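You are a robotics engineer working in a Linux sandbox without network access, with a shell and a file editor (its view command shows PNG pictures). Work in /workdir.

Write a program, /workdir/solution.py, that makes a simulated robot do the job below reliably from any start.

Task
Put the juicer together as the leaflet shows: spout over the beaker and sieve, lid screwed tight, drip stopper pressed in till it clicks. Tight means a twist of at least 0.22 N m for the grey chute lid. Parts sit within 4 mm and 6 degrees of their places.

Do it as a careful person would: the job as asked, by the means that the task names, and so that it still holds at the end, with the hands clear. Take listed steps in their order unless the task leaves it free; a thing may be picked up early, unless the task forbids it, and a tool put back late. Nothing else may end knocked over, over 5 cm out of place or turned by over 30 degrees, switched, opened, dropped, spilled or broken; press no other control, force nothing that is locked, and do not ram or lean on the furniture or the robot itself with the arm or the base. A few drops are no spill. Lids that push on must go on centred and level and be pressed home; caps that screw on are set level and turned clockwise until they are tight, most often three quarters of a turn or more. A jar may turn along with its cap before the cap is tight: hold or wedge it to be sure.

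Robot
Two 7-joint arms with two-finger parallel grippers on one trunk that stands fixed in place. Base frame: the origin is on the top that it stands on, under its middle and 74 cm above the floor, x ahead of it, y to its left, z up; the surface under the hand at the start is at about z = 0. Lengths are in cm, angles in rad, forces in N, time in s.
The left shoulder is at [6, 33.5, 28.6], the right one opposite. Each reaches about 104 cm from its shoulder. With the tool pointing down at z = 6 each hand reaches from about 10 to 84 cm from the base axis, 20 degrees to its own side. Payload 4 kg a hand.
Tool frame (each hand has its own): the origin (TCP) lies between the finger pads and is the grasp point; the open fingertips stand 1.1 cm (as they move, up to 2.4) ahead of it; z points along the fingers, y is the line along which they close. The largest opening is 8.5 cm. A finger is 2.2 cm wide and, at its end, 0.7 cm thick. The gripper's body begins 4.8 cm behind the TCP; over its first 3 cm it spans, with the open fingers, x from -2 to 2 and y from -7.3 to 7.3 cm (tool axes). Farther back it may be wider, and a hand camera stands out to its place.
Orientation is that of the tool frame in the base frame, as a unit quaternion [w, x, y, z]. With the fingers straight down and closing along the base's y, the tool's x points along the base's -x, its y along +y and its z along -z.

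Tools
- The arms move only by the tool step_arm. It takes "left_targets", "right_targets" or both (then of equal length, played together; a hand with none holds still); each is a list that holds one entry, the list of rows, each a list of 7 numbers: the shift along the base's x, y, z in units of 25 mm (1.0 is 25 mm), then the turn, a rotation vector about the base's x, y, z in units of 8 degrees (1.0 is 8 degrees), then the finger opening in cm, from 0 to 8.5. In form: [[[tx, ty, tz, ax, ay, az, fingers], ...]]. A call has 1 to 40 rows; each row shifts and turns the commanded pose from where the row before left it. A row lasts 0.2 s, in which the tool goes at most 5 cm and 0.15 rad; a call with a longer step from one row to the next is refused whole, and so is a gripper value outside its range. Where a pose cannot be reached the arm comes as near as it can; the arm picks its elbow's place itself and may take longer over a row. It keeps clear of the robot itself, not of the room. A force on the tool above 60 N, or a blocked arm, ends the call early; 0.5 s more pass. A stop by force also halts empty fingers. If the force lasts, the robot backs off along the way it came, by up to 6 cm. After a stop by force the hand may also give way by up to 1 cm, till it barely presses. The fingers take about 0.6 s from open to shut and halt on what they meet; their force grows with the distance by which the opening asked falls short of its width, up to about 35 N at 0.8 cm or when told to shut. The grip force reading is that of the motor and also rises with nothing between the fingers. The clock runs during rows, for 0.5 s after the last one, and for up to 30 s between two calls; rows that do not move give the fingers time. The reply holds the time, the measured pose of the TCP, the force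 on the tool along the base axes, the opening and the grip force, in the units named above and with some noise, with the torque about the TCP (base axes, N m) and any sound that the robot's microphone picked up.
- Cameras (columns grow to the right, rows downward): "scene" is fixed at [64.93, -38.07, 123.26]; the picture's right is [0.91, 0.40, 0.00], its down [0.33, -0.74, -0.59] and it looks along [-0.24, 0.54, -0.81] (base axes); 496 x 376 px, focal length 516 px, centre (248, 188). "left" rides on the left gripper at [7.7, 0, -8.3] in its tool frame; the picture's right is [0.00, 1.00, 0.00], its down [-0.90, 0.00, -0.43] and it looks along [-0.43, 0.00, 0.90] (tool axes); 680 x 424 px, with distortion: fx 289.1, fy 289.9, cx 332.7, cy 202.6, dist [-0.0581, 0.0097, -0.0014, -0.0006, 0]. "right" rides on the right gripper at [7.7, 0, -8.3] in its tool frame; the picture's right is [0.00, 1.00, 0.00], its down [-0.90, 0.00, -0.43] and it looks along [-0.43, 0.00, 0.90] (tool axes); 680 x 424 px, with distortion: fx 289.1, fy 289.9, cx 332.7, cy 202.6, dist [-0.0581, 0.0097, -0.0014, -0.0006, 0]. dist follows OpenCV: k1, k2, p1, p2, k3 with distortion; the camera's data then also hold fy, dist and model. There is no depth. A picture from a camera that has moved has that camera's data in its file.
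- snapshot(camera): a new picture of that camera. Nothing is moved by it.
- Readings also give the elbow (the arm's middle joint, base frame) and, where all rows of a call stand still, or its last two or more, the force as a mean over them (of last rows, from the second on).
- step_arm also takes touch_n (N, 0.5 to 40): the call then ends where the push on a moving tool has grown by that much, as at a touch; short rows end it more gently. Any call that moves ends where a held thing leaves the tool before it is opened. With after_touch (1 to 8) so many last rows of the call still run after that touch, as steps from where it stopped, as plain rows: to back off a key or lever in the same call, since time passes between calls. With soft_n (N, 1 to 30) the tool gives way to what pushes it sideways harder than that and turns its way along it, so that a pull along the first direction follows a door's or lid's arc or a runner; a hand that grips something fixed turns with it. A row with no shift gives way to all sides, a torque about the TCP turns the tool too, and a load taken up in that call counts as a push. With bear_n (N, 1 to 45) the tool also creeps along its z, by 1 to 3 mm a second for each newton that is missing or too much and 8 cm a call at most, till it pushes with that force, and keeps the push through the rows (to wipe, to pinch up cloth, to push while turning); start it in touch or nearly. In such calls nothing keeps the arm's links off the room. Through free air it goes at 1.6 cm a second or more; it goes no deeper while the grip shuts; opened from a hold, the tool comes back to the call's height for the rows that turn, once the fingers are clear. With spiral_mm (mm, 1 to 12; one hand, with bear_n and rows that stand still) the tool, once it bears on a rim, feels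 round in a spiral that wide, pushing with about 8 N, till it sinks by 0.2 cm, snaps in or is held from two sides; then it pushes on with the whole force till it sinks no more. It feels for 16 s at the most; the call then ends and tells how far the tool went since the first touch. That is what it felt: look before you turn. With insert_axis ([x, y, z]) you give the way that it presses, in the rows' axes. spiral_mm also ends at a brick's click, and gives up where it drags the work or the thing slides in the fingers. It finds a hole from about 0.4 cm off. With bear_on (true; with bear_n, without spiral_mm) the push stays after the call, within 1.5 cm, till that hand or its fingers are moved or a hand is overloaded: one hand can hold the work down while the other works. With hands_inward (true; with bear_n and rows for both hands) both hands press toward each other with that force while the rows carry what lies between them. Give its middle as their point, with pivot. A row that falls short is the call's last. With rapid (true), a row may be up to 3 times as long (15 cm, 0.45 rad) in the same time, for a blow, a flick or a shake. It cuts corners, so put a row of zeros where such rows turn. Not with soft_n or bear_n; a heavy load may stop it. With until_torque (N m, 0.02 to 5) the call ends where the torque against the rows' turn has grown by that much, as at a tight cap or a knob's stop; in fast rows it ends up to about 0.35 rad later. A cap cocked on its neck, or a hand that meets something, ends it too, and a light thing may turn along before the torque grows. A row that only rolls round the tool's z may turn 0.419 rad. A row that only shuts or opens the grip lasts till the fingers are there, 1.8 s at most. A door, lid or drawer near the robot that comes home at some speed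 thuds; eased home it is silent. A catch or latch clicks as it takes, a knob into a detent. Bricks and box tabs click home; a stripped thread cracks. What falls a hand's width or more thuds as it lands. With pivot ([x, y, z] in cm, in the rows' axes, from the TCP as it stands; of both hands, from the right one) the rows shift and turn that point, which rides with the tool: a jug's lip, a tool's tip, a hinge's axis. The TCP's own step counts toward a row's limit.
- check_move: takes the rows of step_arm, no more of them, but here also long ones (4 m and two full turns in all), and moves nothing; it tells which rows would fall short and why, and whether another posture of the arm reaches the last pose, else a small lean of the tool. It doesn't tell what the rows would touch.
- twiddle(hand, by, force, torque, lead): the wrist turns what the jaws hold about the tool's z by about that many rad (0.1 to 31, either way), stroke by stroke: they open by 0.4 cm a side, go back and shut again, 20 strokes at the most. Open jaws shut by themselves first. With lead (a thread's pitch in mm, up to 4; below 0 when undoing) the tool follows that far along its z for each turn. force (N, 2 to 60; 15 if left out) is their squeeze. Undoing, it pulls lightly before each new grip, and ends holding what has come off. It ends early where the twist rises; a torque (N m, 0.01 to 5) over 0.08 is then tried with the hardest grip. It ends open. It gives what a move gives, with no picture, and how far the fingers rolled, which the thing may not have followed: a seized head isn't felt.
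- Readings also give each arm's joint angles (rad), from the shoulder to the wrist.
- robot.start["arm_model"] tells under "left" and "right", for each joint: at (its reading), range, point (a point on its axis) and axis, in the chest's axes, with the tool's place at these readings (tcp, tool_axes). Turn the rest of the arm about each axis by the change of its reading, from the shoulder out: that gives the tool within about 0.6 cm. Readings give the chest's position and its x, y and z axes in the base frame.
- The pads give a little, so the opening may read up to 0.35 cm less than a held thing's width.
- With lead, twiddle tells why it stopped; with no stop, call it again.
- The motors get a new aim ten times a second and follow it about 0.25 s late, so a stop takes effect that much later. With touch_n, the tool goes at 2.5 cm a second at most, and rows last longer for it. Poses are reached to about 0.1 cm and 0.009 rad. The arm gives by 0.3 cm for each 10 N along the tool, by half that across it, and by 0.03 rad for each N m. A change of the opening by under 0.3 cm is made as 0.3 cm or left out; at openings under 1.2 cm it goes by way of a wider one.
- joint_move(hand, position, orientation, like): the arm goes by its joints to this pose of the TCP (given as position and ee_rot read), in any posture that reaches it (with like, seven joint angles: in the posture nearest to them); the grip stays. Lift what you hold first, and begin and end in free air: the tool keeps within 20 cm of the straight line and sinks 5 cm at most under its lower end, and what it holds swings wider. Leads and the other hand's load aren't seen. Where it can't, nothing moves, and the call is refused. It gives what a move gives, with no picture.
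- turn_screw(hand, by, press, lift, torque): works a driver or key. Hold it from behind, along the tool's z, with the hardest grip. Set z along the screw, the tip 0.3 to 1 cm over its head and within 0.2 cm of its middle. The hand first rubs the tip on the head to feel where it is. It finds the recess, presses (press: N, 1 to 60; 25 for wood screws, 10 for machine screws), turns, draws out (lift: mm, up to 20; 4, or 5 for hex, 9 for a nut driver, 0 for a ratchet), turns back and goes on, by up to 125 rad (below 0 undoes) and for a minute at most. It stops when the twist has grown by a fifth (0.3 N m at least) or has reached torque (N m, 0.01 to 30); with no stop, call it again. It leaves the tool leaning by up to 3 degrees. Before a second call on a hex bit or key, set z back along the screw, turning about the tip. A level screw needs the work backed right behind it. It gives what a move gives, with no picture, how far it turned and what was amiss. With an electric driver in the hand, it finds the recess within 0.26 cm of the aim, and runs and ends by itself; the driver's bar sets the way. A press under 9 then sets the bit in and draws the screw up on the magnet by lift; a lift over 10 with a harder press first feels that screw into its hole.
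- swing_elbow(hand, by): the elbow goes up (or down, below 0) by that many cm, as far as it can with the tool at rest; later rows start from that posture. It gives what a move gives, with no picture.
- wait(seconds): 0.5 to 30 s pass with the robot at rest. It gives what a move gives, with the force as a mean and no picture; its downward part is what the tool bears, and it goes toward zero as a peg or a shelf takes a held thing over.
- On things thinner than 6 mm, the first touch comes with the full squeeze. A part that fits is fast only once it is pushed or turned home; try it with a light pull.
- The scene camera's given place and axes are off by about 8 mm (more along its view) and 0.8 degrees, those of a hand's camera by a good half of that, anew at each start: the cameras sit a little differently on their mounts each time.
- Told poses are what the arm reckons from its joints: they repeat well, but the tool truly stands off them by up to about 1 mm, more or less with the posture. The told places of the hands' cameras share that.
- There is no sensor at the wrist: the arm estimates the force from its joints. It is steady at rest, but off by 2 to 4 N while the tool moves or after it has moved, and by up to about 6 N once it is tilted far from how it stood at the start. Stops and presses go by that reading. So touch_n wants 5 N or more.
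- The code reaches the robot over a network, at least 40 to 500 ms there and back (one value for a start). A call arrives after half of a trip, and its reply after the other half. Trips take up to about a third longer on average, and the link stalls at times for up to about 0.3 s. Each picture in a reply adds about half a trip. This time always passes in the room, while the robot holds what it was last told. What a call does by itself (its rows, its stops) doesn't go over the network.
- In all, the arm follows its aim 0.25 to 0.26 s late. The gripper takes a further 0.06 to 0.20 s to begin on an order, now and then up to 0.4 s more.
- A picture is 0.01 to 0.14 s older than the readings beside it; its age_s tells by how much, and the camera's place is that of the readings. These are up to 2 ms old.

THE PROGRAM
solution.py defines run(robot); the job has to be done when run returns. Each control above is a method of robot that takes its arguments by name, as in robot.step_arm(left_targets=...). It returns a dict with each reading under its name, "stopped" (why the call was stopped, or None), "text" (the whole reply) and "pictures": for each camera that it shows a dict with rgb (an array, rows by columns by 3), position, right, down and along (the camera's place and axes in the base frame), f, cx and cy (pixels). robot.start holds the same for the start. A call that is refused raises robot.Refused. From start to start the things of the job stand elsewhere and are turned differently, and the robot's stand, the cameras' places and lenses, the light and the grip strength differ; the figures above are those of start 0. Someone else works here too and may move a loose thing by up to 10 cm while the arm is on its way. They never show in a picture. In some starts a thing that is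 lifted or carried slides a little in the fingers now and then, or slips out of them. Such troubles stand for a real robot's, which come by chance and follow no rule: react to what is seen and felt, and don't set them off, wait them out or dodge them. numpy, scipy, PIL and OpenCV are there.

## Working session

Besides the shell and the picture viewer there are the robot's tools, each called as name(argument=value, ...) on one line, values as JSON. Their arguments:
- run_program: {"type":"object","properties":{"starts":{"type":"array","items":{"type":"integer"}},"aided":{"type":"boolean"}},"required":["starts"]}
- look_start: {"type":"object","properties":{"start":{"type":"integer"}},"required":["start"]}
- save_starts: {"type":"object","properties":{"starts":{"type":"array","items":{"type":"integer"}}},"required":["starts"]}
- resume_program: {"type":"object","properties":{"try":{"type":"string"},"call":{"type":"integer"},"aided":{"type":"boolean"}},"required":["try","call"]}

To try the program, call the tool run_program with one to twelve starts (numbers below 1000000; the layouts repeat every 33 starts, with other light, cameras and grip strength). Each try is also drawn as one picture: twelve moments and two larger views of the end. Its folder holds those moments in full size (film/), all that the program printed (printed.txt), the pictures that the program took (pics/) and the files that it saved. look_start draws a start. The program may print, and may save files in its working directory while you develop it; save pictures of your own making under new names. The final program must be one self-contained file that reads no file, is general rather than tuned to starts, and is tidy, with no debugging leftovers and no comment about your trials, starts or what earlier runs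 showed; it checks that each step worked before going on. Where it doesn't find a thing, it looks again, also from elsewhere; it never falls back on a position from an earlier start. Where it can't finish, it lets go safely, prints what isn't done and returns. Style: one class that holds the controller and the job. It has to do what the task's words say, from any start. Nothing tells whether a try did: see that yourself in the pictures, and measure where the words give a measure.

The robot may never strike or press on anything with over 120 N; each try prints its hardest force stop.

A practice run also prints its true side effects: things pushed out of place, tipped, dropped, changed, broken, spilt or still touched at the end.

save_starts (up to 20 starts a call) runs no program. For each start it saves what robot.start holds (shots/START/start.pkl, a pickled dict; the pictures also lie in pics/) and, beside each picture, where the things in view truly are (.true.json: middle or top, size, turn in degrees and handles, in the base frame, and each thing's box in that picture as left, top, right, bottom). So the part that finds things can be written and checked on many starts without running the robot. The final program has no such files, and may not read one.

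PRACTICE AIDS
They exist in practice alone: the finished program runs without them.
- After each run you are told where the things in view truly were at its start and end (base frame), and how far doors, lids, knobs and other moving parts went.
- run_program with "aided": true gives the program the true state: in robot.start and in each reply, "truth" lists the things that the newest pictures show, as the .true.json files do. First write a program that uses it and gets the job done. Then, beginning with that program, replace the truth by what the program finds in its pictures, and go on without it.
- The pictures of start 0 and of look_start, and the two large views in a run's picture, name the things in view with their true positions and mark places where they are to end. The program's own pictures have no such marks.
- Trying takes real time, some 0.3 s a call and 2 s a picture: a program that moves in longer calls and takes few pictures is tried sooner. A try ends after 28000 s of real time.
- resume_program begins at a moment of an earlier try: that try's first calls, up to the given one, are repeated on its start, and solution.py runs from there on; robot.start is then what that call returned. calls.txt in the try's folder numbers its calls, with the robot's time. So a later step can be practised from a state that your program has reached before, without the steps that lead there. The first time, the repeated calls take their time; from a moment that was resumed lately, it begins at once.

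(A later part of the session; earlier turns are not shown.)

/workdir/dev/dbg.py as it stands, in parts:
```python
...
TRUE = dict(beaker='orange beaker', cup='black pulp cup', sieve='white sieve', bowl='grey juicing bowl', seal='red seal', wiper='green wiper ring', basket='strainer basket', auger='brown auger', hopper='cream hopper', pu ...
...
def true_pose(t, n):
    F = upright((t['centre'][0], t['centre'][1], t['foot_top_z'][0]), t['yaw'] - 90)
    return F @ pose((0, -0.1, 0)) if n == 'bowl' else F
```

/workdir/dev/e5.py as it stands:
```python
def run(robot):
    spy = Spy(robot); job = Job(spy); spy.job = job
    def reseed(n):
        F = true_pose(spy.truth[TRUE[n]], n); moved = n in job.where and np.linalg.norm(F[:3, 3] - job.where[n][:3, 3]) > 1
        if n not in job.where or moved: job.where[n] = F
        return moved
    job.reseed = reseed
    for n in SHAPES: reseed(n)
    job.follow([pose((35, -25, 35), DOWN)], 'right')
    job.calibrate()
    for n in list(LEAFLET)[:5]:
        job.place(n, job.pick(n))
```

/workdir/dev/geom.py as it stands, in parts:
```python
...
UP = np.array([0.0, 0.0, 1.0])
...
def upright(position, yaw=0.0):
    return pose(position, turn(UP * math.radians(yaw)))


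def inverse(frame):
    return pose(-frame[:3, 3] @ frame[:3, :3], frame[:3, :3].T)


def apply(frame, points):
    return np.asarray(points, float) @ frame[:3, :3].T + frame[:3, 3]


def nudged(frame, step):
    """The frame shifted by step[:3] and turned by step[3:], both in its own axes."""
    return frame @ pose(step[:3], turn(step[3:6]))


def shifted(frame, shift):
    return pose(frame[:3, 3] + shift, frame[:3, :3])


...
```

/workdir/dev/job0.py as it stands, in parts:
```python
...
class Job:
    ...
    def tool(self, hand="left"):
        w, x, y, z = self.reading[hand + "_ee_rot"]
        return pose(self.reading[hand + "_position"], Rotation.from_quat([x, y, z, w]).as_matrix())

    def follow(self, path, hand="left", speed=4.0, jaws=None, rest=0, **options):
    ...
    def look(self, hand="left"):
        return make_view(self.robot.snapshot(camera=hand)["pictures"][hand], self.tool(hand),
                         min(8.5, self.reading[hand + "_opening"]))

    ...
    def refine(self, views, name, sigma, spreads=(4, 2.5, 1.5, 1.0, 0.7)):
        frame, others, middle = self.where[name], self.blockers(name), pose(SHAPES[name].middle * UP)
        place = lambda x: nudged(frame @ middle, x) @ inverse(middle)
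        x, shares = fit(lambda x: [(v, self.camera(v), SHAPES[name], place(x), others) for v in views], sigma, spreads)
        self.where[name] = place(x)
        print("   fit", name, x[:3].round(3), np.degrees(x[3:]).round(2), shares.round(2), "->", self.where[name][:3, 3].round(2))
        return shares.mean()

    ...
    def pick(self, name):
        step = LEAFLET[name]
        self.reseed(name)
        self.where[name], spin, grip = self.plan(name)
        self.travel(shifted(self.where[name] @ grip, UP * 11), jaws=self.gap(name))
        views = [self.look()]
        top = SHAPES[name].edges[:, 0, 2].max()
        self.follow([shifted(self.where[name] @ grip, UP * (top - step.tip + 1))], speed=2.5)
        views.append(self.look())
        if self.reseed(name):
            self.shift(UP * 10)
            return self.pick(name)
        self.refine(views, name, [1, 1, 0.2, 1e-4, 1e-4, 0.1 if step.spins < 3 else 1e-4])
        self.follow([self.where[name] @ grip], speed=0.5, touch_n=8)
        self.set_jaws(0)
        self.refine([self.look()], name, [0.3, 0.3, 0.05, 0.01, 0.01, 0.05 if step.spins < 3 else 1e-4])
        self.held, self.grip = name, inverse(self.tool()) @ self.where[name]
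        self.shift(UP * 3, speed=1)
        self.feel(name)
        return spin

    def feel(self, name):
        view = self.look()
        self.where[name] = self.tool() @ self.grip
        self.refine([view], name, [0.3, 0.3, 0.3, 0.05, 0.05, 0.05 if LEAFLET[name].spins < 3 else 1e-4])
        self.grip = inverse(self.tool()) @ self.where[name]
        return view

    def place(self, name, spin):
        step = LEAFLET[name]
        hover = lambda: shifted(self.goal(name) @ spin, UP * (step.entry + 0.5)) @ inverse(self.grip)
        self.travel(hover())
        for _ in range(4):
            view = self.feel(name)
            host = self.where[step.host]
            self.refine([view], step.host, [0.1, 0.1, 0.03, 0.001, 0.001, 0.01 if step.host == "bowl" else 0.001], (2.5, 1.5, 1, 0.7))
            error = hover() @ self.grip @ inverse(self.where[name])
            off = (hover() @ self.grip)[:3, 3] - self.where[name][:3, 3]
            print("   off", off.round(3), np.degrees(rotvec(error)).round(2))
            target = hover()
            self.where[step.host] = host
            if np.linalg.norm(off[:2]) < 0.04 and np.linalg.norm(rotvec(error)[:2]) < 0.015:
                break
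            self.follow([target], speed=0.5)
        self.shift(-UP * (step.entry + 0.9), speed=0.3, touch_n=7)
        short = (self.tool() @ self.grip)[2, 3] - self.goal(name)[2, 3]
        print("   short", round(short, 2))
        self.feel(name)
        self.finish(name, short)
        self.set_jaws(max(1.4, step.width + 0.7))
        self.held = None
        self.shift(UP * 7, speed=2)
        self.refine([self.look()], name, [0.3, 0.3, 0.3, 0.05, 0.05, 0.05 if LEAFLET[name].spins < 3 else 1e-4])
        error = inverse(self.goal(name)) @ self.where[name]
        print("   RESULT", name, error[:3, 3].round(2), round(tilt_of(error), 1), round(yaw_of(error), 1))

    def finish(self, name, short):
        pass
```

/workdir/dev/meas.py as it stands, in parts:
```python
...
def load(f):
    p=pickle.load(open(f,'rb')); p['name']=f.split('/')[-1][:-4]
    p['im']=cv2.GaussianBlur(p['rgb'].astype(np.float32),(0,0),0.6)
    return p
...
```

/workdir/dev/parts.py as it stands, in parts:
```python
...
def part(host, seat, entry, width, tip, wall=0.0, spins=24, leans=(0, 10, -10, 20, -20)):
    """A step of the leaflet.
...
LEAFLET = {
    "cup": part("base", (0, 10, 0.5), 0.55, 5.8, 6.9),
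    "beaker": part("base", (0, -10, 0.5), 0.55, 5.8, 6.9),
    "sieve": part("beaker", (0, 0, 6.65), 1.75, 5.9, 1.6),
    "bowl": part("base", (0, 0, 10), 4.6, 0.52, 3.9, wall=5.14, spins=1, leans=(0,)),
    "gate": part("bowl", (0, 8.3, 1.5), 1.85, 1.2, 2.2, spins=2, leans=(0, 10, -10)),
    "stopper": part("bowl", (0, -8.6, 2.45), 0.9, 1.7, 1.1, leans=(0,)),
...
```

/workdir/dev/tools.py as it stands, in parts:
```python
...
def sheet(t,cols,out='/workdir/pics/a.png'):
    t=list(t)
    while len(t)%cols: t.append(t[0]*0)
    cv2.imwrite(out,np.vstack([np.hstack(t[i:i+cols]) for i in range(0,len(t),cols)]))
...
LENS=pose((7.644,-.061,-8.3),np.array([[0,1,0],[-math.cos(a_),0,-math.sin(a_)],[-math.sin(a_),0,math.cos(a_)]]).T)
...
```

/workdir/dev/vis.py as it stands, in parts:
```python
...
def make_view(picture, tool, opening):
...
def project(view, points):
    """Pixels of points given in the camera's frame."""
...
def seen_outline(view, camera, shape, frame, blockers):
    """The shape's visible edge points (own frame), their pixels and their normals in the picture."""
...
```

run_program(starts=[21], aided=true)

```text
start 21: the program ran to its end; ended at 120 s after 104 calls; force stops 0; side effects: none; picture: runs/009_start21/film.png
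truly, at the start (base frame, cm): orange beaker middle [41.0, 17.5, 5.1], turned 90.0 degrees; black pulp cup middle [41.7, 51.7, 5.1], turned 90.0 degrees; white sieve middle [41.0, 26.5, 2.4], turned 90.0 degrees; grey juicing bowl middle [20.0, 6.6, 3.9], turned 90.0 degrees; red seal middle [41.0, 33.5, 1.6], turned 90.0 degrees; green wiper ring middle [33.0, 70.5, 3.9], turned 90.0 degrees; strainer basket middle [32.5, 0.5, 4.4], turned 90.0 degrees; brown auger middle [32.5, 10.5, 3.8], turned 90.0 degrees; cream hopper middle [33.9, 58.3, 3.0], turned 90.0 degrees; black pusher middle [21.5, 69.5, 5.3], turned 90.0 degrees; yellow pulp gate middle [41.0, 45.3, 2.7], turned 90.0 degrees; grey chute lid middle [20.7, 57.8, 4.9], turned 90.0 degrees; orange drip stopper middle [41.0, 39.5, 2.4], turned 90.0 degrees; juicer base middle [23.5, 35.0, 8.2], turned 90.0 degrees; juicer board middle [29.5, 35.0, 1.1], turned 90.0 degrees; juicer leaflet middle [0.9, 64.2, 13.3], turned 89.0 degrees
truly, at the end (base frame, cm): orange beaker middle [23.5, 25.1, 5.7], turned 45.0 degrees; black pulp cup middle [23.5, 45.0, 5.7], turned 105.0 degrees; white sieve middle [23.5, 25.1, 9.6], turned -15.0 degrees; grey juicing bowl middle [23.5, 35.1, 13.9], turned 89.0 degrees; red seal middle [41.0, 33.5, 1.6], turned 90.0 degrees; green wiper ring middle [33.0, 70.5, 3.9], turned 90.0 degrees; strainer basket middle [32.5, 0.5, 4.4], turned 90.0 degrees; brown auger middle [32.5, 10.5, 3.8], turned 90.0 degrees; cream hopper middle [33.9, 58.3, 3.0], turned 90.0 degrees; black pusher middle [21.5, 69.5, 5.3], turned 90.0 degrees; yellow pulp gate middle [23.7, 43.2, 14.3], turned 89.0 degrees; grey chute lid middle [20.7, 57.8, 4.9], turned 90.0 degrees; orange drip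 stopper middle [41.0, 39.5, 2.4], turned 90.0 degrees; juicer base middle [23.5, 35.0, 8.2], turned 90.0 degrees; juicer board middle [29.5, 35.0, 1.1], turned 90.0 degrees; juicer leaflet middle [0.9, 64.2, 13.3], turned 89.0 degrees
e [ 0.017 -0.061 -0.009] [ 0.03 -0.33  0.33] [0.65] -> [40.98 45.37  0.58]
  [89] 108s l  [40.98, 45.33, 8.29] yaw -179.1 tilt 0.1 F [0.3, -1.0, 1.1] Mz -0.26 g 1.2 40.9 j4 2.09 j7 -0.36  
  [90] snap left
   fit gate [ 0.141  0.017 -0.232] [0.45 2.54 1.69] [0.69] -> [40.9  45.3   3.34]
  [91] 112s l  [23.77, 43.27, 19.55] yaw 178.2 tilt 2.4 F [-0.5, -1.6, 1.3] Mz 0.0 g 1.2 40.7 j4 2.36 j7 0.12  
  [92] snap left
   fit gate [-0.028 -0.059  0.019] [ 0.79 -0.08 -3.1 ] [0.71] -> [23.53 43.34 14.63]
   fit bowl [0.007 0.026 0.019] [-0.   -0.   -0.32] [0.69] -> [23.62 34.97 10.76]
   off [ 0.135 -0.066 -0.033] [ 0.5  -0.07  2.56]
  [93] 113s l  [24.02, 43.08, 19.55] yaw -179.4 tilt 2.6 F [0.7, -1.7, -0.1] Mz -0.04 g 1.2 40.8 j4 2.36 j7 0.08  
  [94] snap left
   fit gate [ 0.123 -0.012 -0.088] [0.59 0.08 0.91] [0.77] -> [23.67 43.2  14.54]
   fit bowl [-0.033 -0.005  0.024] [-0.01  0.   -0.38] [0.67] -> [23.58 34.94 10.76]
   off [-0.035  0.045  0.059] [ 0.35  0.14 -0.79]
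  [95] 114s l  [24.01, 43.08, 19.55] yaw -179.9 tilt 2.5 F [0.5, -1.9, -0.1] Mz -0.03 g 1.2 40.8 j4 2.36 j7 0.08  
  [96] snap left
   fit gate [-0.009 -0.002 -0.041] [0.01 0.01 0.16] [0.77] -> [23.67 43.19 14.5 ]
   fit bowl [0.002 0.003 0.011] [-0.    0.   -0.38] [0.66] -> [23.61 34.95 10.75]
   off [0.001 0.059 0.089] [ 0.49  0.14 -0.5 ]
  [97] 114s l  [23.93, 43.17, 19.63] yaw 179.5 tilt 3.1 F [0.9, -2.2, 0.4] Mz -0.09 g 1.2 40.9 j4 2.35 j7 0.09  
  [98] snap left
   fit gate [-0.104  0.029  0.114] [-1.12 -0.11 -1.94] [0.68] -> [23.65 43.33 14.7 ]
   fit bowl [ 0.01   0.015 -0.005] [ 0.   -0.   -0.31] [0.69] -> [23.62 34.96 10.73]
   off [ 0.017 -0.067 -0.125] [-1.07 -0.42  2.08]
  [99] 115s l  [23.99, 43.19, 19.53] yaw -178.6 tilt 2.2 F [1.8, -3.3, 0.4] Mz 0.04 g 1.2 41.0 j4 2.36 j7 0.08  
  [100] 117s l {'touch_n': 7} [23.94, 43.22, 18.22] yaw -178.6 tilt 2.3 F [-0.8, -1.1, 0.4] Mz -0.18 g 1.2 40.7 j4 2.39 j7 0.12 stopped in row 7 (left hand): the force on the tool changed by as much as was asked; the c 
   short 1.06
  [101] snap left
   fit gate [-0.163 -0.045  0.163] [-1.45  1.91 -1.18] [0.79] -> [23.93 43.4  13.45]
  [102] 118s l  [23.98, 43.23, 18.24] yaw -178.6 tilt 2.3 F [0.4, -0.7, -0.1] Mz -0.16 g 1.89 0.1 j4 2.39 j7 0.12  
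  [103] 120s l  [23.95, 43.13, 25.24] yaw -178.7 tilt 2.3 F [1.4, -0.6, 2.3] Mz -0.25 g 1.89 0.0 j4 2.21 j7 -0.02  
  [104] snap left
   fit gate [-0.247  0.101 -0.619] [0.77 3.29 1.28] [0.71] -> [24.3  43.29 12.84]
   RESULT gate [0.69 0.04 0.62] 5.5 179.5
```

```bash
cd /workdir; cut -c1-230 runs/009_start21/printed.txt | head -170
```

```text
  [1] 3s r  [35.06, -24.92, 35.05] yaw -0.1 tilt 0.2 F [0.0, 0.3, 1.0] Mz -0.01 g 8.52 0.1 j4 1.75 j7 2.87  
  [2] 6s l  [24.66, 33.95, 24.44] yaw -40.0 tilt 18.1 F [0.1, -1.1, -0.3] Mz -0.02 g 8.52 0.1 j4 2.14 j7 -2.70  
  [3] snap left
  [4] 9s l  [24.84, 38.61, 23.99] yaw -110.1 tilt 4.8 F [0.0, -1.0, -0.3] Mz 0.05 g 8.52 0.1 j4 2.24 j7 -0.99  
  [5] snap left
  [6] 12s l  [29.54, 34.94, 20.97] yaw -179.8 tilt 22.7 F [-0.8, -3.5, -0.3] Mz -0.11 g 8.52 0.0 j4 2.00 j7 0.24  
  [7] snap left
  [8] 14s l  [31.4, 35.06, 30.9] yaw 179.9 tilt 4.6 F [0.4, -2.0, -0.8] Mz -0.07 g 8.52 0.0 j4 1.93 j7 0.02  
  [9] snap left
  [10] 17s l  [24.2, 30.7, 24.76] yaw 99.9 tilt 5.1 F [1.2, -1.4, 0.6] Mz 0.06 g 8.52 0.0 j4 2.26 j7 0.90  
  [11] snap left
mount [-0.194 -0.221  0.323 -0.01   0.002  0.003] base [23.502 35.036  0.702] 0.2327357452599531 [0.78 0.81 0.76 0.81 0.85]
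cup plan 0.0 0.02 lean -10 yaws -135 -120
  [12] 23s l  [41.82, 51.86, 20.7] yaw -134.8 tilt 10.0 F [0.4, -2.9, 0.7] Mz 0.01 g 7.44 0.1 j4 1.66 j7 0.21  
  [13] snap left
  [14] 24s l  [41.87, 51.81, 12.26] yaw -134.9 tilt 10.0 F [0.0, -2.0, 0.3] Mz 0.11 g 7.44 0.0 j4 1.77 j7 0.30  
  [15] snap left
   fit cup [-0.048 -0.032 -0.156] [-0.  0.  0.] [0.6  0.73] -> [41.71 51.76  0.74]
  [16] 26s l {'touch_n': 8} [41.79, 51.91, 9.55] yaw -134.9 tilt 10.0 F [1.4, -1.9, -1.0] Mz 0.03 g 7.44 0.0 j4 1.80 j7 0.33  
  [17] 28s l  [41.81, 51.88, 9.58] yaw -135.2 tilt 10.0 F [1.0, -1.3, -0.1] Mz 0.01 g 5.56 41.2 j4 1.80 j7 0.33  
  [18] snap left
   fit cup [-0.022 -0.006  0.032] [ 0.18  0.   -0.  ] [0.71] -> [41.73 51.77  0.78]
  [19] 30s l  [41.8, 51.89, 12.61] yaw -135.2 tilt 9.9 F [0.0, -1.6, 0.2] Mz -0.13 g 5.56 41.0 j4 1.77 j7 0.29  
  [20] snap left
   fit cup [ 0.017  0.004 -0.014] [ 0.21  0.03 -0.  ] [0.8] -> [41.72 51.77  3.79]
  [21] 33s l  [23.56, 45.11, 10.96] yaw -120.0 tilt 10.0 F [-0.2, -1.1, -1.1] Mz 0.04 g 5.56 41.0 j4 2.40 j7 0.25  
  [22] snap left
   fit cup [-0.002  0.011  0.047] [ 0.03 -0.03 -0.  ] [0.77] -> [23.5  44.98  2.19]
   fit base [ 0.015 -0.074  0.066] [ 0.02  0.01 -0.01] [0.55] -> [23.52 34.97  0.77]
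   off [-0.021 -0.01   0.132] [0.07 0.13 0.11]
  [23] 35s l {'touch_n': 7} [23.58, 45.15, 10.15] yaw -120.0 tilt 10.0 F [1.1, -2.0, 0.4] Mz -0.03 g 5.56 41.4 j4 2.41 j7 0.28 stopped in row 5 (left hand): the force on the tool changed by as much as was asked; the c 
   short 0.18
  [24] snap left
   fit cup [-0.056  0.025 -0.008] [-0.04  0.2  -0.  ] [0.77] -> [23.57 45.07  1.37]
  [25] 36s l  [23.58, 45.15, 10.15] yaw -120.0 tilt 10.0 F [1.1, -2.1, -0.1] Mz -0.02 g 6.57 0.0 j4 2.41 j7 0.28  
  [26] 37s l  [23.56, 45.16, 17.13] yaw -120.1 tilt 9.9 F [2.5, -0.6, -0.1] Mz -0.16 g 6.57 0.1 j4 2.30 j7 -0.06  
  [27] snap left
   fit cup [ 0.034 -0.02  -0.068] [ 0.02  0.02 -0.  ] [0.76] -> [23.54 45.05  1.3 ]
   RESULT cup [0.08 0.01 0.1 ] 0.3 -120.1
beaker plan 0.0 0.16 lean -10 yaws 165 120
  [28] 41s l  [41.15, 17.41, 20.75] yaw 165.2 tilt 10.0 F [-1.4, -2.6, 0.1] Mz -0.16 g 7.44 0.2 j4 1.71 j7 0.12  
  [29] snap left
  [30] 42s l  [41.1, 17.5, 12.2] yaw 165.2 tilt 10.0 F [-0.3, -2.0, 0.6] Mz 0.03 g 7.44 0.1 j4 1.83 j7 0.20  
  [31] snap left
   fit beaker [-0.073 -0.045 -0.15 ] [ 0. -0. -0.] [0.79 0.82] -> [41.08 17.52  0.75]
  [32] 44s l {'touch_n': 8} [41.25, 17.51, 9.55] yaw 164.9 tilt 10.2 F [1.5, -1.0, 0.2] Mz 0.2 g 7.44 0.0 j4 1.85 j7 0.24  
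  [33] 46s l  [41.26, 17.5, 9.58] yaw 164.9 tilt 10.1 F [1.5, -1.1, 0.5] Mz 0.2 g 5.56 40.8 j4 1.85 j7 0.24  
  [34] snap left
   fit beaker [-0.019 -0.023  0.017] [ 0.2  -0.06 -0.  ] [0.8] -> [41.1  17.53  0.77]
  [35] 47s l  [41.25, 17.45, 12.61] yaw 164.9 tilt 10.1 F [1.4, -1.1, -1.4] Mz -0.24 g 5.56 40.8 j4 1.82 j7 0.20  
  [36] snap left
   fit beaker [ 0.031 -0.007 -0.012] [-0.   -0.04 -0.  ] [0.82] -> [41.06 17.49  3.79]
  [37] 51s l  [23.59, 24.85, 11.08] yaw 120.0 tilt 9.9 F [-1.3, -1.6, -1.3] Mz -0.15 g 5.56 40.8 j4 2.45 j7 0.59  
  [38] snap left
   fit beaker [ 0.005 -0.054  0.032] [-0.16  0.08 -0.  ] [0.8] -> [23.55 25.02  2.29]
   fit base [0.041 0.046 0.063] [-0.03  0.02 -0.02] [0.58] -> [23.54 35.08  0.76]
   off [0.03  0.061 0.033] [0.17 0.02 0.08]
  [39] 52s l  [23.63, 24.9, 11.09] yaw 120.0 tilt 9.9 F [-1.6, -1.8, -1.9] Mz -0.2 g 5.56 40.3 j4 2.45 j7 0.59  
  [40] snap left
   fit beaker [-0.006  0.035 -0.014] [ 0.05 -0.05 -0.  ] [0.8] -> [23.56 25.05  2.28]
   fit base [-0.009  0.023  0.054] [-0.03  0.02 -0.02] [0.6] -> [23.49 35.06  0.76]
   off [-0.028  0.01   0.028] [ 0.16 -0.05  0.08]
  [41] 53s l {'touch_n': 7} [23.65, 24.91, 10.2] yaw 120.0 tilt 9.9 F [-0.8, 0.1, -0.6] Mz -0.05 g 5.56 40.6 j4 2.46 j7 0.61 stopped in row 5 (left hand): the force on the tool changed by as much as was asked; the c 
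   short 0.19
  [42] snap left
   fit beaker [-0.012  0.025  0.002] [-0. -0. -0.] [0.83] -> [23.56 25.03  1.4 ]
  [43] 54s l  [23.65, 24.91, 10.19] yaw 120.0 tilt 9.9 F [-0.8, 0.2, -0.9] Mz -0.04 g 6.57 0.1 j4 2.46 j7 0.61  
  [44] 56s l  [23.65, 24.94, 17.16] yaw 120.0 tilt 10.0 F [-1.0, -0.5, -1.0] Mz -0.14 g 6.57 0.1 j4 2.34 j7 0.47  
  [45] snap left
   fit beaker [ 0.011 -0.003 -0.054] [-0.14 -0.19  0.  ] [0.87] -> [23.56 25.06  1.34]
   RESULT beaker [0.02 0.03 0.14] 0.1 119.9
sieve plan 0.07 2.23 lean -10 yaws -135 120
  [46] 60s l  [41.11, 26.61, 15.41] yaw -134.9 tilt 10.1 F [0.1, -0.4, 1.5] Mz -0.07 g 7.57 0.1 j4 1.95 j7 -0.34  
  [47] snap left
  [48] 62s l  [41.07, 26.58, 6.58] yaw -135.0 tilt 10.2 F [1.3, -1.3, 1.0] Mz 0.06 g 7.57 0.1 j4 2.05 j7 -0.16  
  [49] snap left
   fit sieve [-0.108 -0.028 -0.092] [-0. -0.  0.] [0.94 0.85] -> [41.06 26.6   0.81]
  [50] 63s l {'touch_n': 8} [41.13, 26.65, 4.3] yaw -135.0 tilt 10.1 F [1.9, -1.7, 1.0] Mz 0.03 g 7.57 0.1 j4 2.06 j7 -0.10  
  [51] 65s l  [41.18, 26.65, 4.33] yaw -135.0 tilt 9.8 F [1.4, -1.7, -0.6] Mz -0.07 g 5.68 40.6 j4 2.06 j7 -0.11  
  [52] snap left
   fit sieve [-0.08   0.044  0.004] [-0.1  -0.16 -0.  ] [0.83] -> [41.14 26.62  0.81]
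  [53] 66s l  [41.19, 26.72, 7.37] yaw -135.0 tilt 9.8 F [1.8, -2.0, -0.6] Mz -0.29 g 5.68 40.6 j4 2.04 j7 -0.17  
  [54] snap left
   fit sieve [ 0.036 -0.018 -0.036] [-0.02 -0.03 -0.  ] [0.8] -> [41.11 26.68  3.82]
  [55] 70s l  [23.52, 25.01, 13.74] yaw 120.4 tilt 9.7 F [-0.5, -2.2, -0.7] Mz -0.01 g 5.68 41.2 j4 2.41 j7 0.52  
  [56] snap left
   fit sieve [-0.033 -0.016  0.058] [-0.24 -0.21 -0.  ] [0.82] -> [23.52 25.07 10.24]
   fit beaker [-0.001 -0.011  0.007] [ 0.01  0.01 -0.  ] [0.78] -> [23.57 25.07  1.35]
   off [ 0.052 -0.012  0.004] [-0.29 -0.03 -0.33]
  [57] 71s l  [23.54, 24.99, 13.75] yaw 119.9 tilt 9.7 F [-1.0, -1.7, -0.7] Mz 0.04 g 5.68 40.7 j4 2.41 j7 0.53  
  [58] snap left
   fit sieve [-0.02   0.013 -0.021] [ 0.08  0.02 -0.  ] [0.82] -> [23.55 25.03 10.23]
   fit beaker [-0.034  0.003  0.002] [ 0.01  0.   -0.  ] [0.77] -> [23.57 25.03  1.34]
   off [ 0.033 -0.004  0.01 ] [-0.25  0.03  0.19]
  [59] 74s l {'touch_n': 7} [23.56, 24.96, 11.52] yaw 119.9 tilt 9.8 F [-0.5, -1.5, 2.2] Mz 0.0 g 5.68 40.5 j4 2.44 j7 0.59 stopped in row 9 (left hand): the force on the tool changed by as much as was asked; the c 
   short 0.01
  [60] snap left
   fit sieve [ 0.011 -0.02  -0.019] [ 0.    0.33 -0.  ] [0.83] -> [23.58 25.01  7.98]
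  [61] 75s l  [23.57, 24.95, 11.52] yaw 119.9 tilt 9.8 F [-0.4, -1.6, 1.6] Mz -0.01 g 6.64 0.1 j4 2.44 j7 0.59  
  [62] 76s l  [23.63, 24.95, 18.52] yaw 119.9 tilt 9.7 F [1.5, -1.5, 0.4] Mz -0.16 g 6.64 0.0 j4 2.32 j7 0.46  
  [63] snap left
   fit sieve [-0.003 -0.021  0.01 ] [-0.15  0.07  0.  ] [0.93] -> [23.6  25.02  7.99]
   RESULT sieve [-0.05 -0.01  0.  ] 0.2 -0.2
bowl plan 0.12 0.14 lean 0 yaws 180 -180
  [64] 80s l  [20.0, 11.63, 18.32] yaw 179.9 tilt 0.3 F [-1.3, -2.2, 0.3] Mz -0.06 g 2.12 0.0 j4 2.27 j7 -0.97  
  [65] snap left
  [66] 81s l  [20.02, 11.68, 10.31] yaw 179.9 tilt 0.2 F [0.3, -1.8, 1.4] Mz 0.04 g 2.12 0.0 j4 2.41 j7 -0.80  
  [67] snap left
   fit bowl [ 0.13   0.017 -0.097] [-0.   -0.    0.16] [0.74 0.74] -> [20.13  6.52  0.8 ]
  [68] 83s l {'touch_n': 8} [20.03, 11.66, 7.18] yaw -179.8 tilt 0.2 F [0.9, -1.3, 1.1] Mz 0.06 g 2.12 0.1 j4 2.44 j7 -0.72  
  [69] 84s l  [20.02, 11.66, 7.19] yaw -179.8 tilt 0.2 F [1.1, -1.5, 1.5] Mz 0.1 g 0.52 38.8 j4 2.44 j7 -0.72  
  [70] snap left
   fit bowl [ 0.003  0.009 -0.03 ] [-0.06  0.01  0.27] [0.71] -> [20.13  6.52  0.77]
  [71] 86s l  [20.09, 11.7, 10.19] yaw -179.7 tilt 0.3 F [-1.2, -1.5, -2.2] Mz -0.17 g 0.52 39.2 j4 2.40 j7 -0.79  
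  [72] snap left
   fit bowl [ 0.006 -0.019 -0.015] [-0.03 -0.11 -0.02] [0.68] -> [20.21  6.57  3.74]
  [73] 90s l  [23.31, 40.17, 22.2] yaw -179.8 tilt 0.3 F [-0.2, -2.6, -2.1] Mz 0.04 g 0.52 39.1 j4 2.34 j7 -0.17  
  [74] snap left
   fit bowl [0.019 0.018 0.038] [ 0.14 -0.01  0.1 ] [0.67] -> [23.44 35.02 15.82]
   fit base [ 0.045 -0.045  0.004] [ 0.01  0.   -0.01] [0.73] -> [23.55 34.99  0.71]
   off [ 0.106 -0.033 -0.012] [ 0.06 -0.01 -0.28]
  [75] 91s l  [23.47, 40.14, 22.19] yaw 179.5 tilt 0.3 F [-1.0, -1.9, -1.3] Mz -0.01 g 0.52 39.2 j4 2.34 j7 -0.16  
  [76] snap left
   fit bowl [0.017 0.012 0.004] [ 0.04 -0.01  0.17] [0.67] -> [23.56 35.02 15.8 ]
   fit base [ 0.035 -0.029  0.004] [ 0.01  0.01 -0.01] [0.74] -> [23.54 35.01  0.71]
   off [-0.019 -0.013  0.005] [-0.08  0.01  0.24]
  [77] 96s l {'touch_n': 7} [23.48, 40.18, 17.16] yaw 179.7 tilt 0.3 F [1.5, -1.3, -3.5] Mz -0.07 g 0.52 39.1 j4 2.46 j7 -0.07 stopped in row 19 (left hand): the force on the tool changed by as much as was asked; the  
   short 0.07
  [78] snap left
   fit bowl [-0.008 -0.011  0.017] [-0.22 -0.13 -0.33] [0.62] -> [23.58 35.04 10.79]
  [79] 97s l  [23.48, 40.09, 17.16] yaw 179.7 tilt 0.3 F [1.4, -1.0, -1.0] Mz -0.01 g 1.4 0.1 j4 2.46 j7 -0.07  
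  [80] 98s l  [23.47, 40.12, 24.17] yaw 179.7 tilt 0.2 F [1.7, -0.6, 0.2] Mz -0.14 g 1.4 0.1 j4 2.29 j7 -0.17  
  [81] snap left
   fit bowl [ 0.042 -0.09  -0.052] [0.06 0.11 0.23] [0.71] -> [23.61 34.95 10.74]
   RESULT bowl [ 0.11 -0.09  0.03] 0.1 -0.2
gate plan 0.05 2.29 lean 0 yaws 180 -180
  [82] 102s l  [41.03, 45.31, 16.5] yaw -179.8 tilt 0.2 F [0.3, -1.9, 0.6] Mz 0.05 g 2.79 0.0 j4 1.99 j7 -0.19  
  [83] snap left
  [84] 104s l  [40.98, 45.27, 7.91] yaw 179.8 tilt 0.4 F [0.8, -1.9, -0.9] Mz 0.03 g 2.79 0.0 j4 2.10 j7 -0.34  
  [85] snap left
   fit gate [-0.004 -0.014 -0.309] [0.   0.   0.96] [0.74 0.73] -> [41.   45.31  0.59]
  [86] 106s l {'touch_n': 8} [40.98, 45.36, 5.3] yaw -179.1 tilt 0.1 F [0.5, -0.4, 1.0] Mz 0.1 g 2.79 0.1 j4 2.11 j7 -0.42  
  [87] 107s l  [40.99, 45.37, 5.3] yaw -179.1 tilt 0.1 F [0.6, -0.1, 1.0] Mz 0.12 g 1.2 40.7 j4 2.11 j7 -0.42  
  [88] snap left
   fit gate [ 0.017 -0.061 -0.009] [ 0.03 -0.33  0.33] [0.65] -> [40.98 45.37  0.58]
  [89] 108s l  [40.98, 45.33, 8.29] yaw -179.1 tilt 0.1 F [0.3, -1.0, 1.1] Mz -0.26 g 1.2 40.9 j4 2.09 j7 -0.36  
  [90] snap left
   fit gate [ 0.141  0.017 -0.232] [0.45 2.54 1.69] [0.69] -> [40.9  45.3   3.34]
  [91] 112s l  [23.77, 43.27, 19.55] yaw 178.2 tilt 2.4 F [-0.5, -1.6, 1.3] Mz 0.0 g 1.2 40.7 j4 2.36 j7 0.12  
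  [92] snap left
   fit gate [-0.028 -0.059  0.019] [ 0.79 -0.08 -3.1 ] [0.71] -> [23.53 43.34 14.63]
   fit bowl [0.007 0.026 0.019] [-0.   -0.   -0.32] [0.69] -> [23.62 34.97 10.76]
   off [ 0.135 -0.066 -0.033] [ 0.5  -0.07  2.56]
  [93] 113s l  [24.02, 43.08, 19.55] yaw -179.4 tilt 2.6 F [0.7, -1.7, -0.1] Mz -0.04 g 1.2 40.8 j4 2.36 j7 0.08  
  [94] snap left
   fit gate [ 0.123 -0.012 -0.088] [0.59 0.08 0.91] [0.77] -> [23.67 43.2  14.54]
   fit bowl [-0.033 -0.005  0.024] [-0.01  0.   -0.38] [0.67] -> [23.58 34.94 10.76]
   off [-0.035  0.045  0.059] [ 0.35  0.14 -0.79]
  [95] 114s l  [24.01, 43.08, 19.55] yaw -179.9 tilt 2.5 F [0.5, -1.9, -0.1] Mz -0.03 g 1.2 40.8 j4 2.36 j7 0.08  
  [96] snap left
   fit gate [-0.009 -0.002 -0.041] [0.01 0.01 0.16] [0.77] -> [23.67 43.19 14.5 ]
   fit bowl [0.002 0.003 0.011] [-0.    0.   -0.38] [0.66] -> [23.61 34.95 10.75]
   off [0.001 0.059 0.089] [ 0.49  0.14 -0.5 ]
  [97] 114s l  [23.93, 43.17, 19.63] yaw 179.5 tilt 3.1 F [0.9, -2.2, 0.4] Mz -0.09 g 1.2 40.9 j4 2.35 j7 0.09  
  [98] snap left
   fit gate [-0.104  0.029  0.114] [-1.12 -0.11 -1.94] [0.68] -> [23.65 43.33 14.7 ]
   fit bowl [ 0.01   0.015 -0.005] [ 0.   -0.   -0.31] [0.69] -> [23.62 34.96 10.73]
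   off [ 0.017 -0.067 -0.125] [-1.07 -0.42  2.08]
  [99] 115s l  [23.99, 43.19, 19.53] yaw -178.6 tilt 2.2 F [1.8, -3.3, 0.4] Mz 0.04 g 1.2 41.0 j4 2.36 j7 0.08  
  [100] 117s l {'touch_n': 7} [23.94, 43.22, 18.22] yaw -178.6 tilt 2.3 F [-0.8, -1.1, 0.4] Mz -0.18 g 1.2 40.7 j4 2.39 j7 0.12 stopped in row 7 (left hand): the force on the tool changed by as much as was asked; the c 
```

View /workdir/runs/009_start21/film.png

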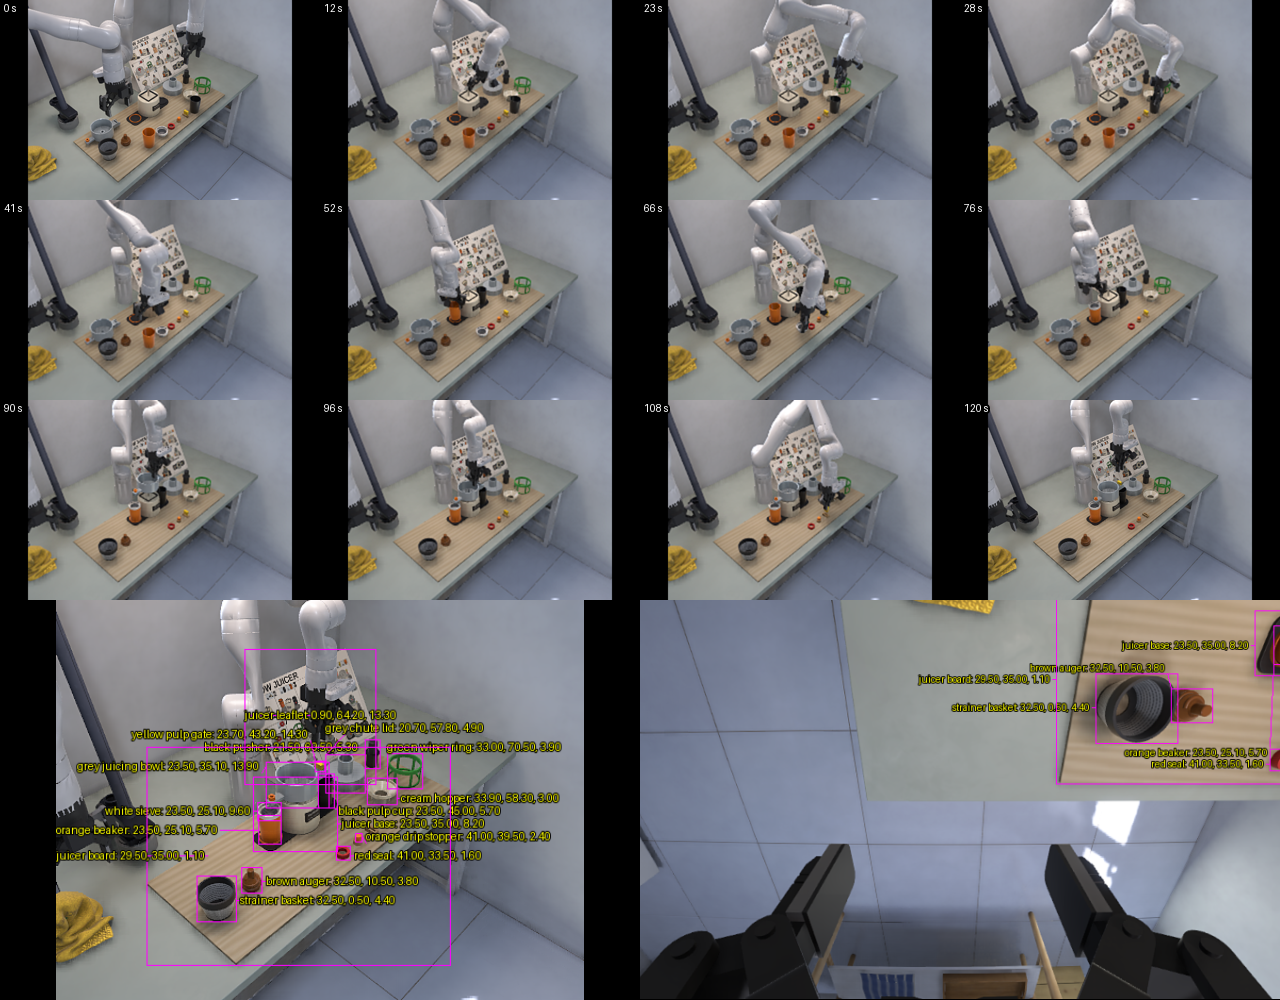

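```bash
cd /workdir; cat >> dev/tools.py <<'EOF'
exec(open('/workdir/dev/parts.py').read())
def loadv(f,g=8.5):
    p=pickle.load(open(f,'rb'))
    if p['rgb'].ndim<3: p['rgb']=cv2.imdecode(p['rgb'],1)
    v=make_view(p,None,p.get('opening',g)); v.tool=p['tool'] if 'tool' in p else v.told@inverse(LENS); v.name=f.split('/')[-1][:-4]; v.raw=p
    v.state=p.get('state'); v.cam=nudged(v.told,v.state['mount']) if v.state else v.told
    return v
def crop(v,point,size=480,half=3.0,cam=None):
    cam=v.cam if cam is None else cam
    l=apply(inverse(cam),point); m=project(v,l); k=size/(2*half*289/l[2])
    M=np.array([[k,0,size/2-k*m[0]],[0,k,size/2-k*m[1]]])
    im=cv2.warpAffine(np.uint8(v.rgb[:,:,::-1]),M,(size,size),flags=cv2.INTER_CUBIC)
    cv2.putText(im,v.name,(3,12),0,.45,(0,255,255)); return im,M
def over(v,im,M,shape,F,blockers=[],cam=None,col=None):
    P,uv,n,con=seen_outline(v,v.cam if cam is None else cam,shape,F,blockers)
    for q,cc in zip(uv@M[:,:2].T+M[:,2],con): cv2.circle(im,tuple(int(round(a*16)) for a in q),13,col or ((255,0,255) if cc else (255,200,0)),-1,cv2.LINE_AA,4)
    return im
EOF
cat > /tmp/a.py <<'EOF'
exec(open('/workdir/dev/tools.py').read())
T=[]
for n in (85,88,90,92,101,104):
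    v=loadv('/workdir/runs/009_start21/v%03d.pkl'%n); s=v.state
    F=v.tool@s['grip'] if s['held'] else s['where']['gate']
    if n==104: F=shifted(F,-UP*.8)
    im,M=crop(v,apply(F,(0,0,1.8)),half=3.2); T.append(im)
sheet(T,3)
v=loadv('/workdir/runs/009_start21/v104.pkl'); print([t for t in v.raw['truth'] if 'gate' in t['name'] or 'bowl' in t['name']])
EOF
python3 /tmp/a.py
```

```text
[{'name': 'grey juicing bowl', 'centre': [23.5, 35.1, 13.9], 'size': [19.8, 10.8, 6.0], 'yaw': 89.0, 'tilt': 0, 'foot_top_z': [10.9, 16.9]}, {'name': 'yellow pulp gate', 'centre': [23.7, 43.2, 14.3], 'size': [1.2, 2.6, 3.6], 'yaw': 89.0, 'tilt': 0, 'foot_top_z': [12.5, 16.1]}]
```

View /workdir/pics/a.png

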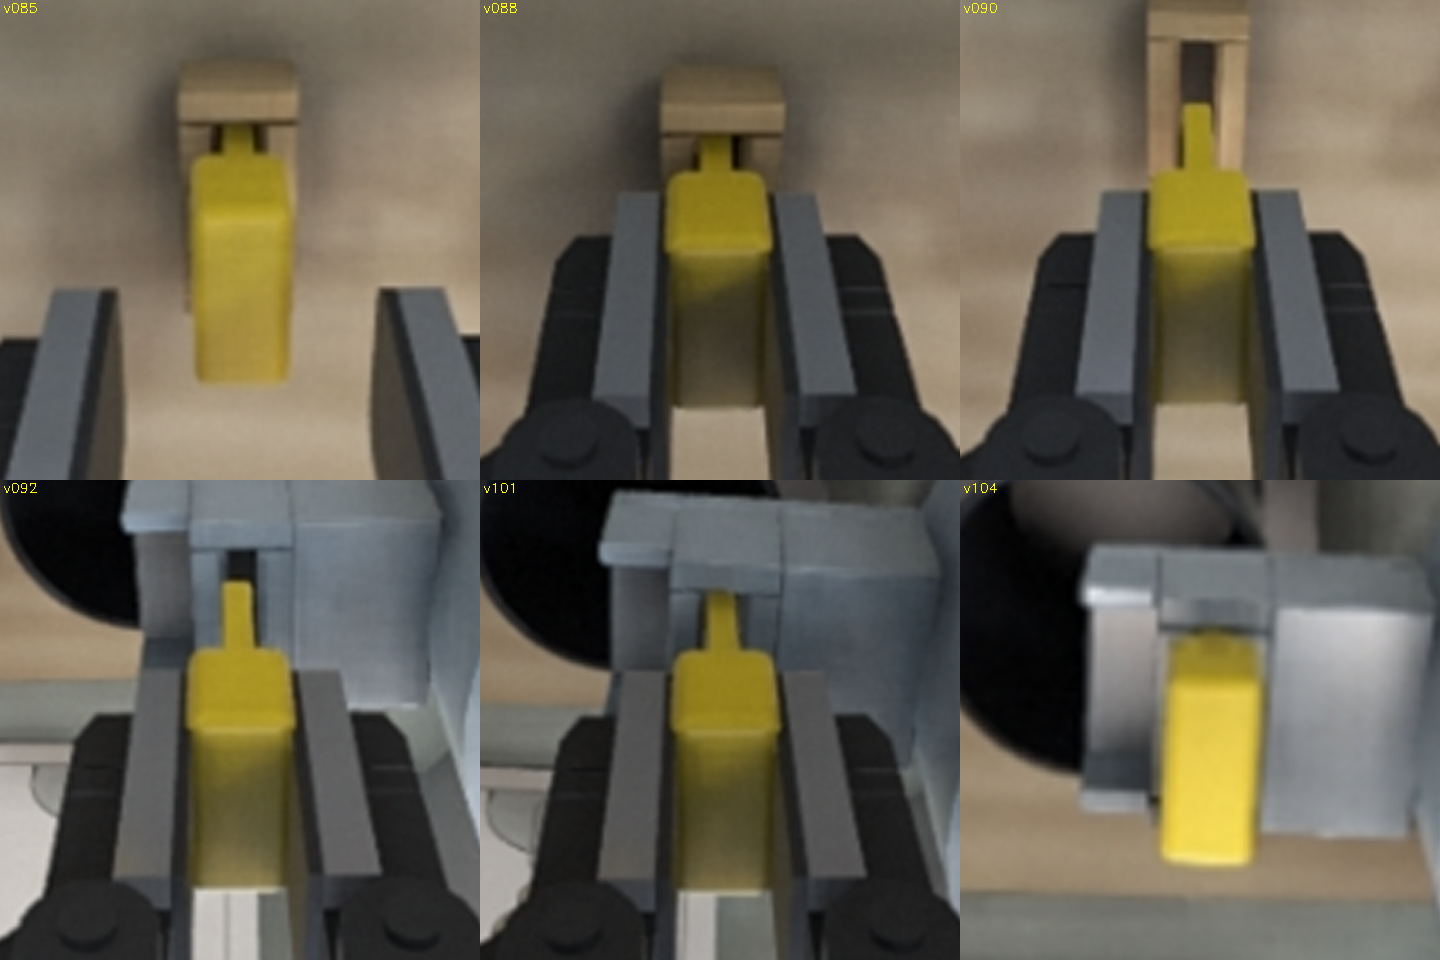

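```bash
cd /workdir; python3 - <<'EOF'
s=open('dev/job0.py').read()
s=s.replace("self.refine(views, name, [1, 1, 0.2, 1e-4","self.refine(views, name, [1, 1, 0.02, 1e-4")
s=s.replace("self.refine([self.look()], name, [0.3, 0.3, 0.05, 0.01, 0.01, 0.05 if step.spins < 3 else 1e-4])","self.refine([self.look()], name, [0.2, 0.2, 0.01, 0.003, 0.003, 0.02 if step.spins < 3 else 1e-4])")
s=s.replace("self.refine([view], name, [0.3, 0.3, 0.3, 0.05, 0.05, 0.05 if LEAFLET[name].spins < 3 else 1e-4])\n        self.grip","self.refine([view], name, [0.03, 0.03, 0.01, 0.003, 0.003, 0.003 if LEAFLET[name].spins < 3 else 1e-4])\n        self.grip")
s=s.replace("self.refine([self.look()], name, [0.3, 0.3, 0.3, 0.05, 0.05, 0.05 if LEAFLET[name].spins < 3 else 1e-4])\n        error","self.refine([self.look()], name, [0.3, 0.3, 0.1, 0.02, 0.02, 0.05 if LEAFLET[name].spins < 3 else 1e-4])\n        error")
s=s.replace('''    def finish(self, name, short):
        pass
''','''    def finish(self, name, short):
        if name == "stopper":
            for force in (10, 20, 30, 40):
                self.follow([], rest=5, bear_n=force)
                self.look()
                if "click" in self.reading["text"]:
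                    break
        if name == "lid":
            for stroke in range(8):
                axis = self.tool() @ self.grip
                if not self.follow([axis @ upright((0, 0, 0), -30) @ inverse(self.grip)], bear_n=5, until_torque=0.35):
                    break
                if self.reading["left_joint angles"][6] > 2.4:
                    break
            self.look()
''')
open('dev/job0.py','w').write(s)
s=open('dev/parts.py').read()
s=s.replace('part("bowl", (0, 8.3, 1.5), 1.85','part("bowl", (0, 8.3, 1.6), 1.75')
open('dev/parts.py','w').write(s)
s=open('dev/e5.py').read()
s=s.replace("list(LEAFLET)[:5]","LEAFLET").replace("        job.place(n, job.pick(n))","        job.place(n, job.pick(n))\n        print('   TRUTH', spy.truth[TRUE[n]])")
s=s.replace("F = true_pose(spy.truth[TRUE[n]], n);","F = shifted(true_pose(spy.truth[TRUE[n]], n), -0.1 * UP);")
open('dev/e5.py','w').write(s)
EOF
cat dev/geom.py dev/vis.py dev/parts.py dev/job0.py dev/dbg.py dev/e5.py > solution.py
```

```text
(no output)
```

run_program(starts=[21], aided=true)

```text
start 21: the program ran to its end; ended at 352 s after 320 calls; force stops 0; side effects: none; picture: runs/010_start21/film.png
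truly, at the start (base frame, cm): orange beaker middle [41.0, 17.5, 5.1], turned 90.0 degrees; black pulp cup middle [41.7, 51.7, 5.1], turned 90.0 degrees; white sieve middle [41.0, 26.5, 2.4], turned 90.0 degrees; grey juicing bowl middle [20.0, 6.6, 3.9], turned 90.0 degrees; red seal middle [41.0, 33.5, 1.6], turned 90.0 degrees; green wiper ring middle [33.0, 70.5, 3.9], turned 90.0 degrees; strainer basket middle [32.5, 0.5, 4.4], turned 90.0 degrees; brown auger middle [32.5, 10.5, 3.8], turned 90.0 degrees; cream hopper middle [33.9, 58.3, 3.0], turned 90.0 degrees; black pusher middle [21.5, 69.5, 5.3], turned 90.0 degrees; yellow pulp gate middle [41.0, 45.3, 2.7], turned 90.0 degrees; grey chute lid middle [20.7, 57.8, 4.9], turned 90.0 degrees; orange drip stopper middle [41.0, 39.5, 2.4], turned 90.0 degrees; juicer base middle [23.5, 35.0, 8.2], turned 90.0 degrees; juicer board middle [29.5, 35.0, 1.1], turned 90.0 degrees; juicer leaflet middle [0.9, 64.2, 13.3], turned 89.0 degrees
truly, at the end (base frame, cm): orange beaker middle [23.5, 25.1, 5.7], turned 45.0 degrees; black pulp cup middle [23.4, 45.0, 5.7], turned 106.0 degrees; white sieve middle [23.6, 25.1, 9.6], turned -15.0 degrees; grey juicing bowl middle [23.6, 35.2, 13.9], turned 90.0 degrees; strainer basket middle [33.5, 4.4, 4.4], turned 92.0 degrees; brown auger middle [32.5, 10.5, 3.8], turned 90.0 degrees; cream hopper middle [33.9, 58.3, 3.0], turned 90.0 degrees; black pusher middle [21.5, 69.5, 5.3], turned 90.0 degrees; grey chute lid middle [23.6, 35.1, 20.3], turned 173.0 degrees; orange drip stopper middle [28.8, 13.3, 1.7], turned 50.0 degrees
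.91 j7 3.07  
  [303] snap left
   fit pusher [0. 0. 0.] [0. 0. 0.] [0.] -> [21.5 69.5  0.8]
  [304] 330s l  [17.57, 34.34, 39.76] yaw -87.8 tilt 0.6 F [0.9, -3.1, -0.7] Mz -0.07 g 0.0 27.9 j4 1.91 j7 3.07  
  [305] snap left
   fit pusher [0. 0. 0.] [0. 0. 0.] [0.] -> [21.41 69.44  0.9 ]
  [306] 332s l  [17.57, 34.19, 39.94] yaw -87.8 tilt 0.6 F [0.6, -2.2, -2.5] Mz -0.19 g 0.0 29.1 j4 1.90 j7 3.07  
  [307] snap left
   fit pusher [0. 0. 0.] [0. 0. 0.] [0.] -> [21.41 69.29  1.08]
   fit hopper [ 0.006  0.103 -0.003] [0. 0. 0.] [0.2] -> [26.88 41.62 15.42]
   off [  5.464 -27.672  16.337] [-0.12  0.19 -6.62]
  [308] 340s l  [18.26, 18.21, 49.62] yaw -91.1 tilt 1.1 F [-0.3, -1.4, -0.2] Mz -0.19 g 0.0 28.7 j4 1.48 j7 3.07  
  [309] 341s l  [18.24, 16.85, 50.21] yaw -91.1 tilt 1.8 F [0.1, -1.5, -0.3] Mz -0.2 g 0.0 28.2 j4 1.44 j7 3.07  
  [310] snap left
   fit pusher [0. 0. 0.] [0. 0. 0.] [0.] -> [24.22 50.89 10.68]
   fit hopper [0. 0. 0.] [0. 0. 0.] [0.] -> [26.94 41.54 15.42]
   off [ 2.71  -9.358  6.735] [ 1.02  0.33 -3.3 ]
  [311] 343s l  [18.24, 16.0, 50.49] yaw -91.7 tilt 1.7 F [-1.4, -2.6, -1.3] Mz -0.11 g 0.0 28.5 j4 1.42 j7 3.06  
  [312] snap left
   fit pusher [0. 0. 0.] [0. 0. 0.] [0.] -> [24.51 50.04 11.01]
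   fit hopper [0. 0. 0.] [0. 0. 0.] [0.] -> [26.94 41.54 15.42]
   off [ 2.42  -8.503  6.414] [ 0.94  0.25 -2.73]
  [313] 344s l  [18.25, 15.08, 50.84] yaw -91.7 tilt 1.7 F [-0.1, -0.8, -1.8] Mz -0.1 g 0.0 29.0 j4 1.40 j7 3.06  
  [314] snap left
   fit pusher [0. 0. 0.] [0. 0. 0.] [0.] -> [24.52 49.12 11.36]
   fit hopper [0. 0. 0.] [0. 0. 0.] [0.] -> [26.94 41.54 15.42]
   off [ 2.41  -7.583  6.064] [ 0.94  0.25 -2.73]
  [315] 345s l  [18.27, 14.66, 51.04] yaw -91.7 tilt 1.7 F [0.1, -1.8, -0.7] Mz -0.12 g 0.0 28.2 j4 1.38 j7 3.07  
  [316] 349s l {'touch_n': 7} [18.21, 14.67, 45.5] yaw -91.7 tilt 2.1 F [-0.5, 0.9, -1.1] Mz 0.15 g 0.0 28.4 j4 1.60 j7 3.02  
   short -6.54
  [317] snap left
   fit pusher [0. 0. 0.] [0. 0. 0.] [0.] -> [24.53 48.43  5.78]
  [318] 351s l  [18.21, 14.67, 45.51] yaw -91.7 tilt 2.1 F [-0.5, 0.9, -1.1] Mz 0.15 g 3.48 0.0 j4 1.60 j7 3.02  
  [319] 352s l  [18.2, 14.64, 51.13] yaw -91.7 tilt 2.1 F [-0.6, -1.7, 0.2] Mz -0.13 g 3.48 0.0 j4 1.38 j7 3.06  
  [320] snap left
   fit pusher [0. 0. 0.] [0. 0. 0.] [0.] -> [24.53 48.43  5.78]
   RESULT pusher [ 2.42  6.89 -6.53] 1.4 -147.3
   TRUTH {'name': 'black pusher', 'centre': [21.5, 69.5, 5.3], 'size': [4.5, 4.5, 8.8], 'yaw': 90.0, 'tilt': 0, 'foot_top_z': [0.9, 9.7]}
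```

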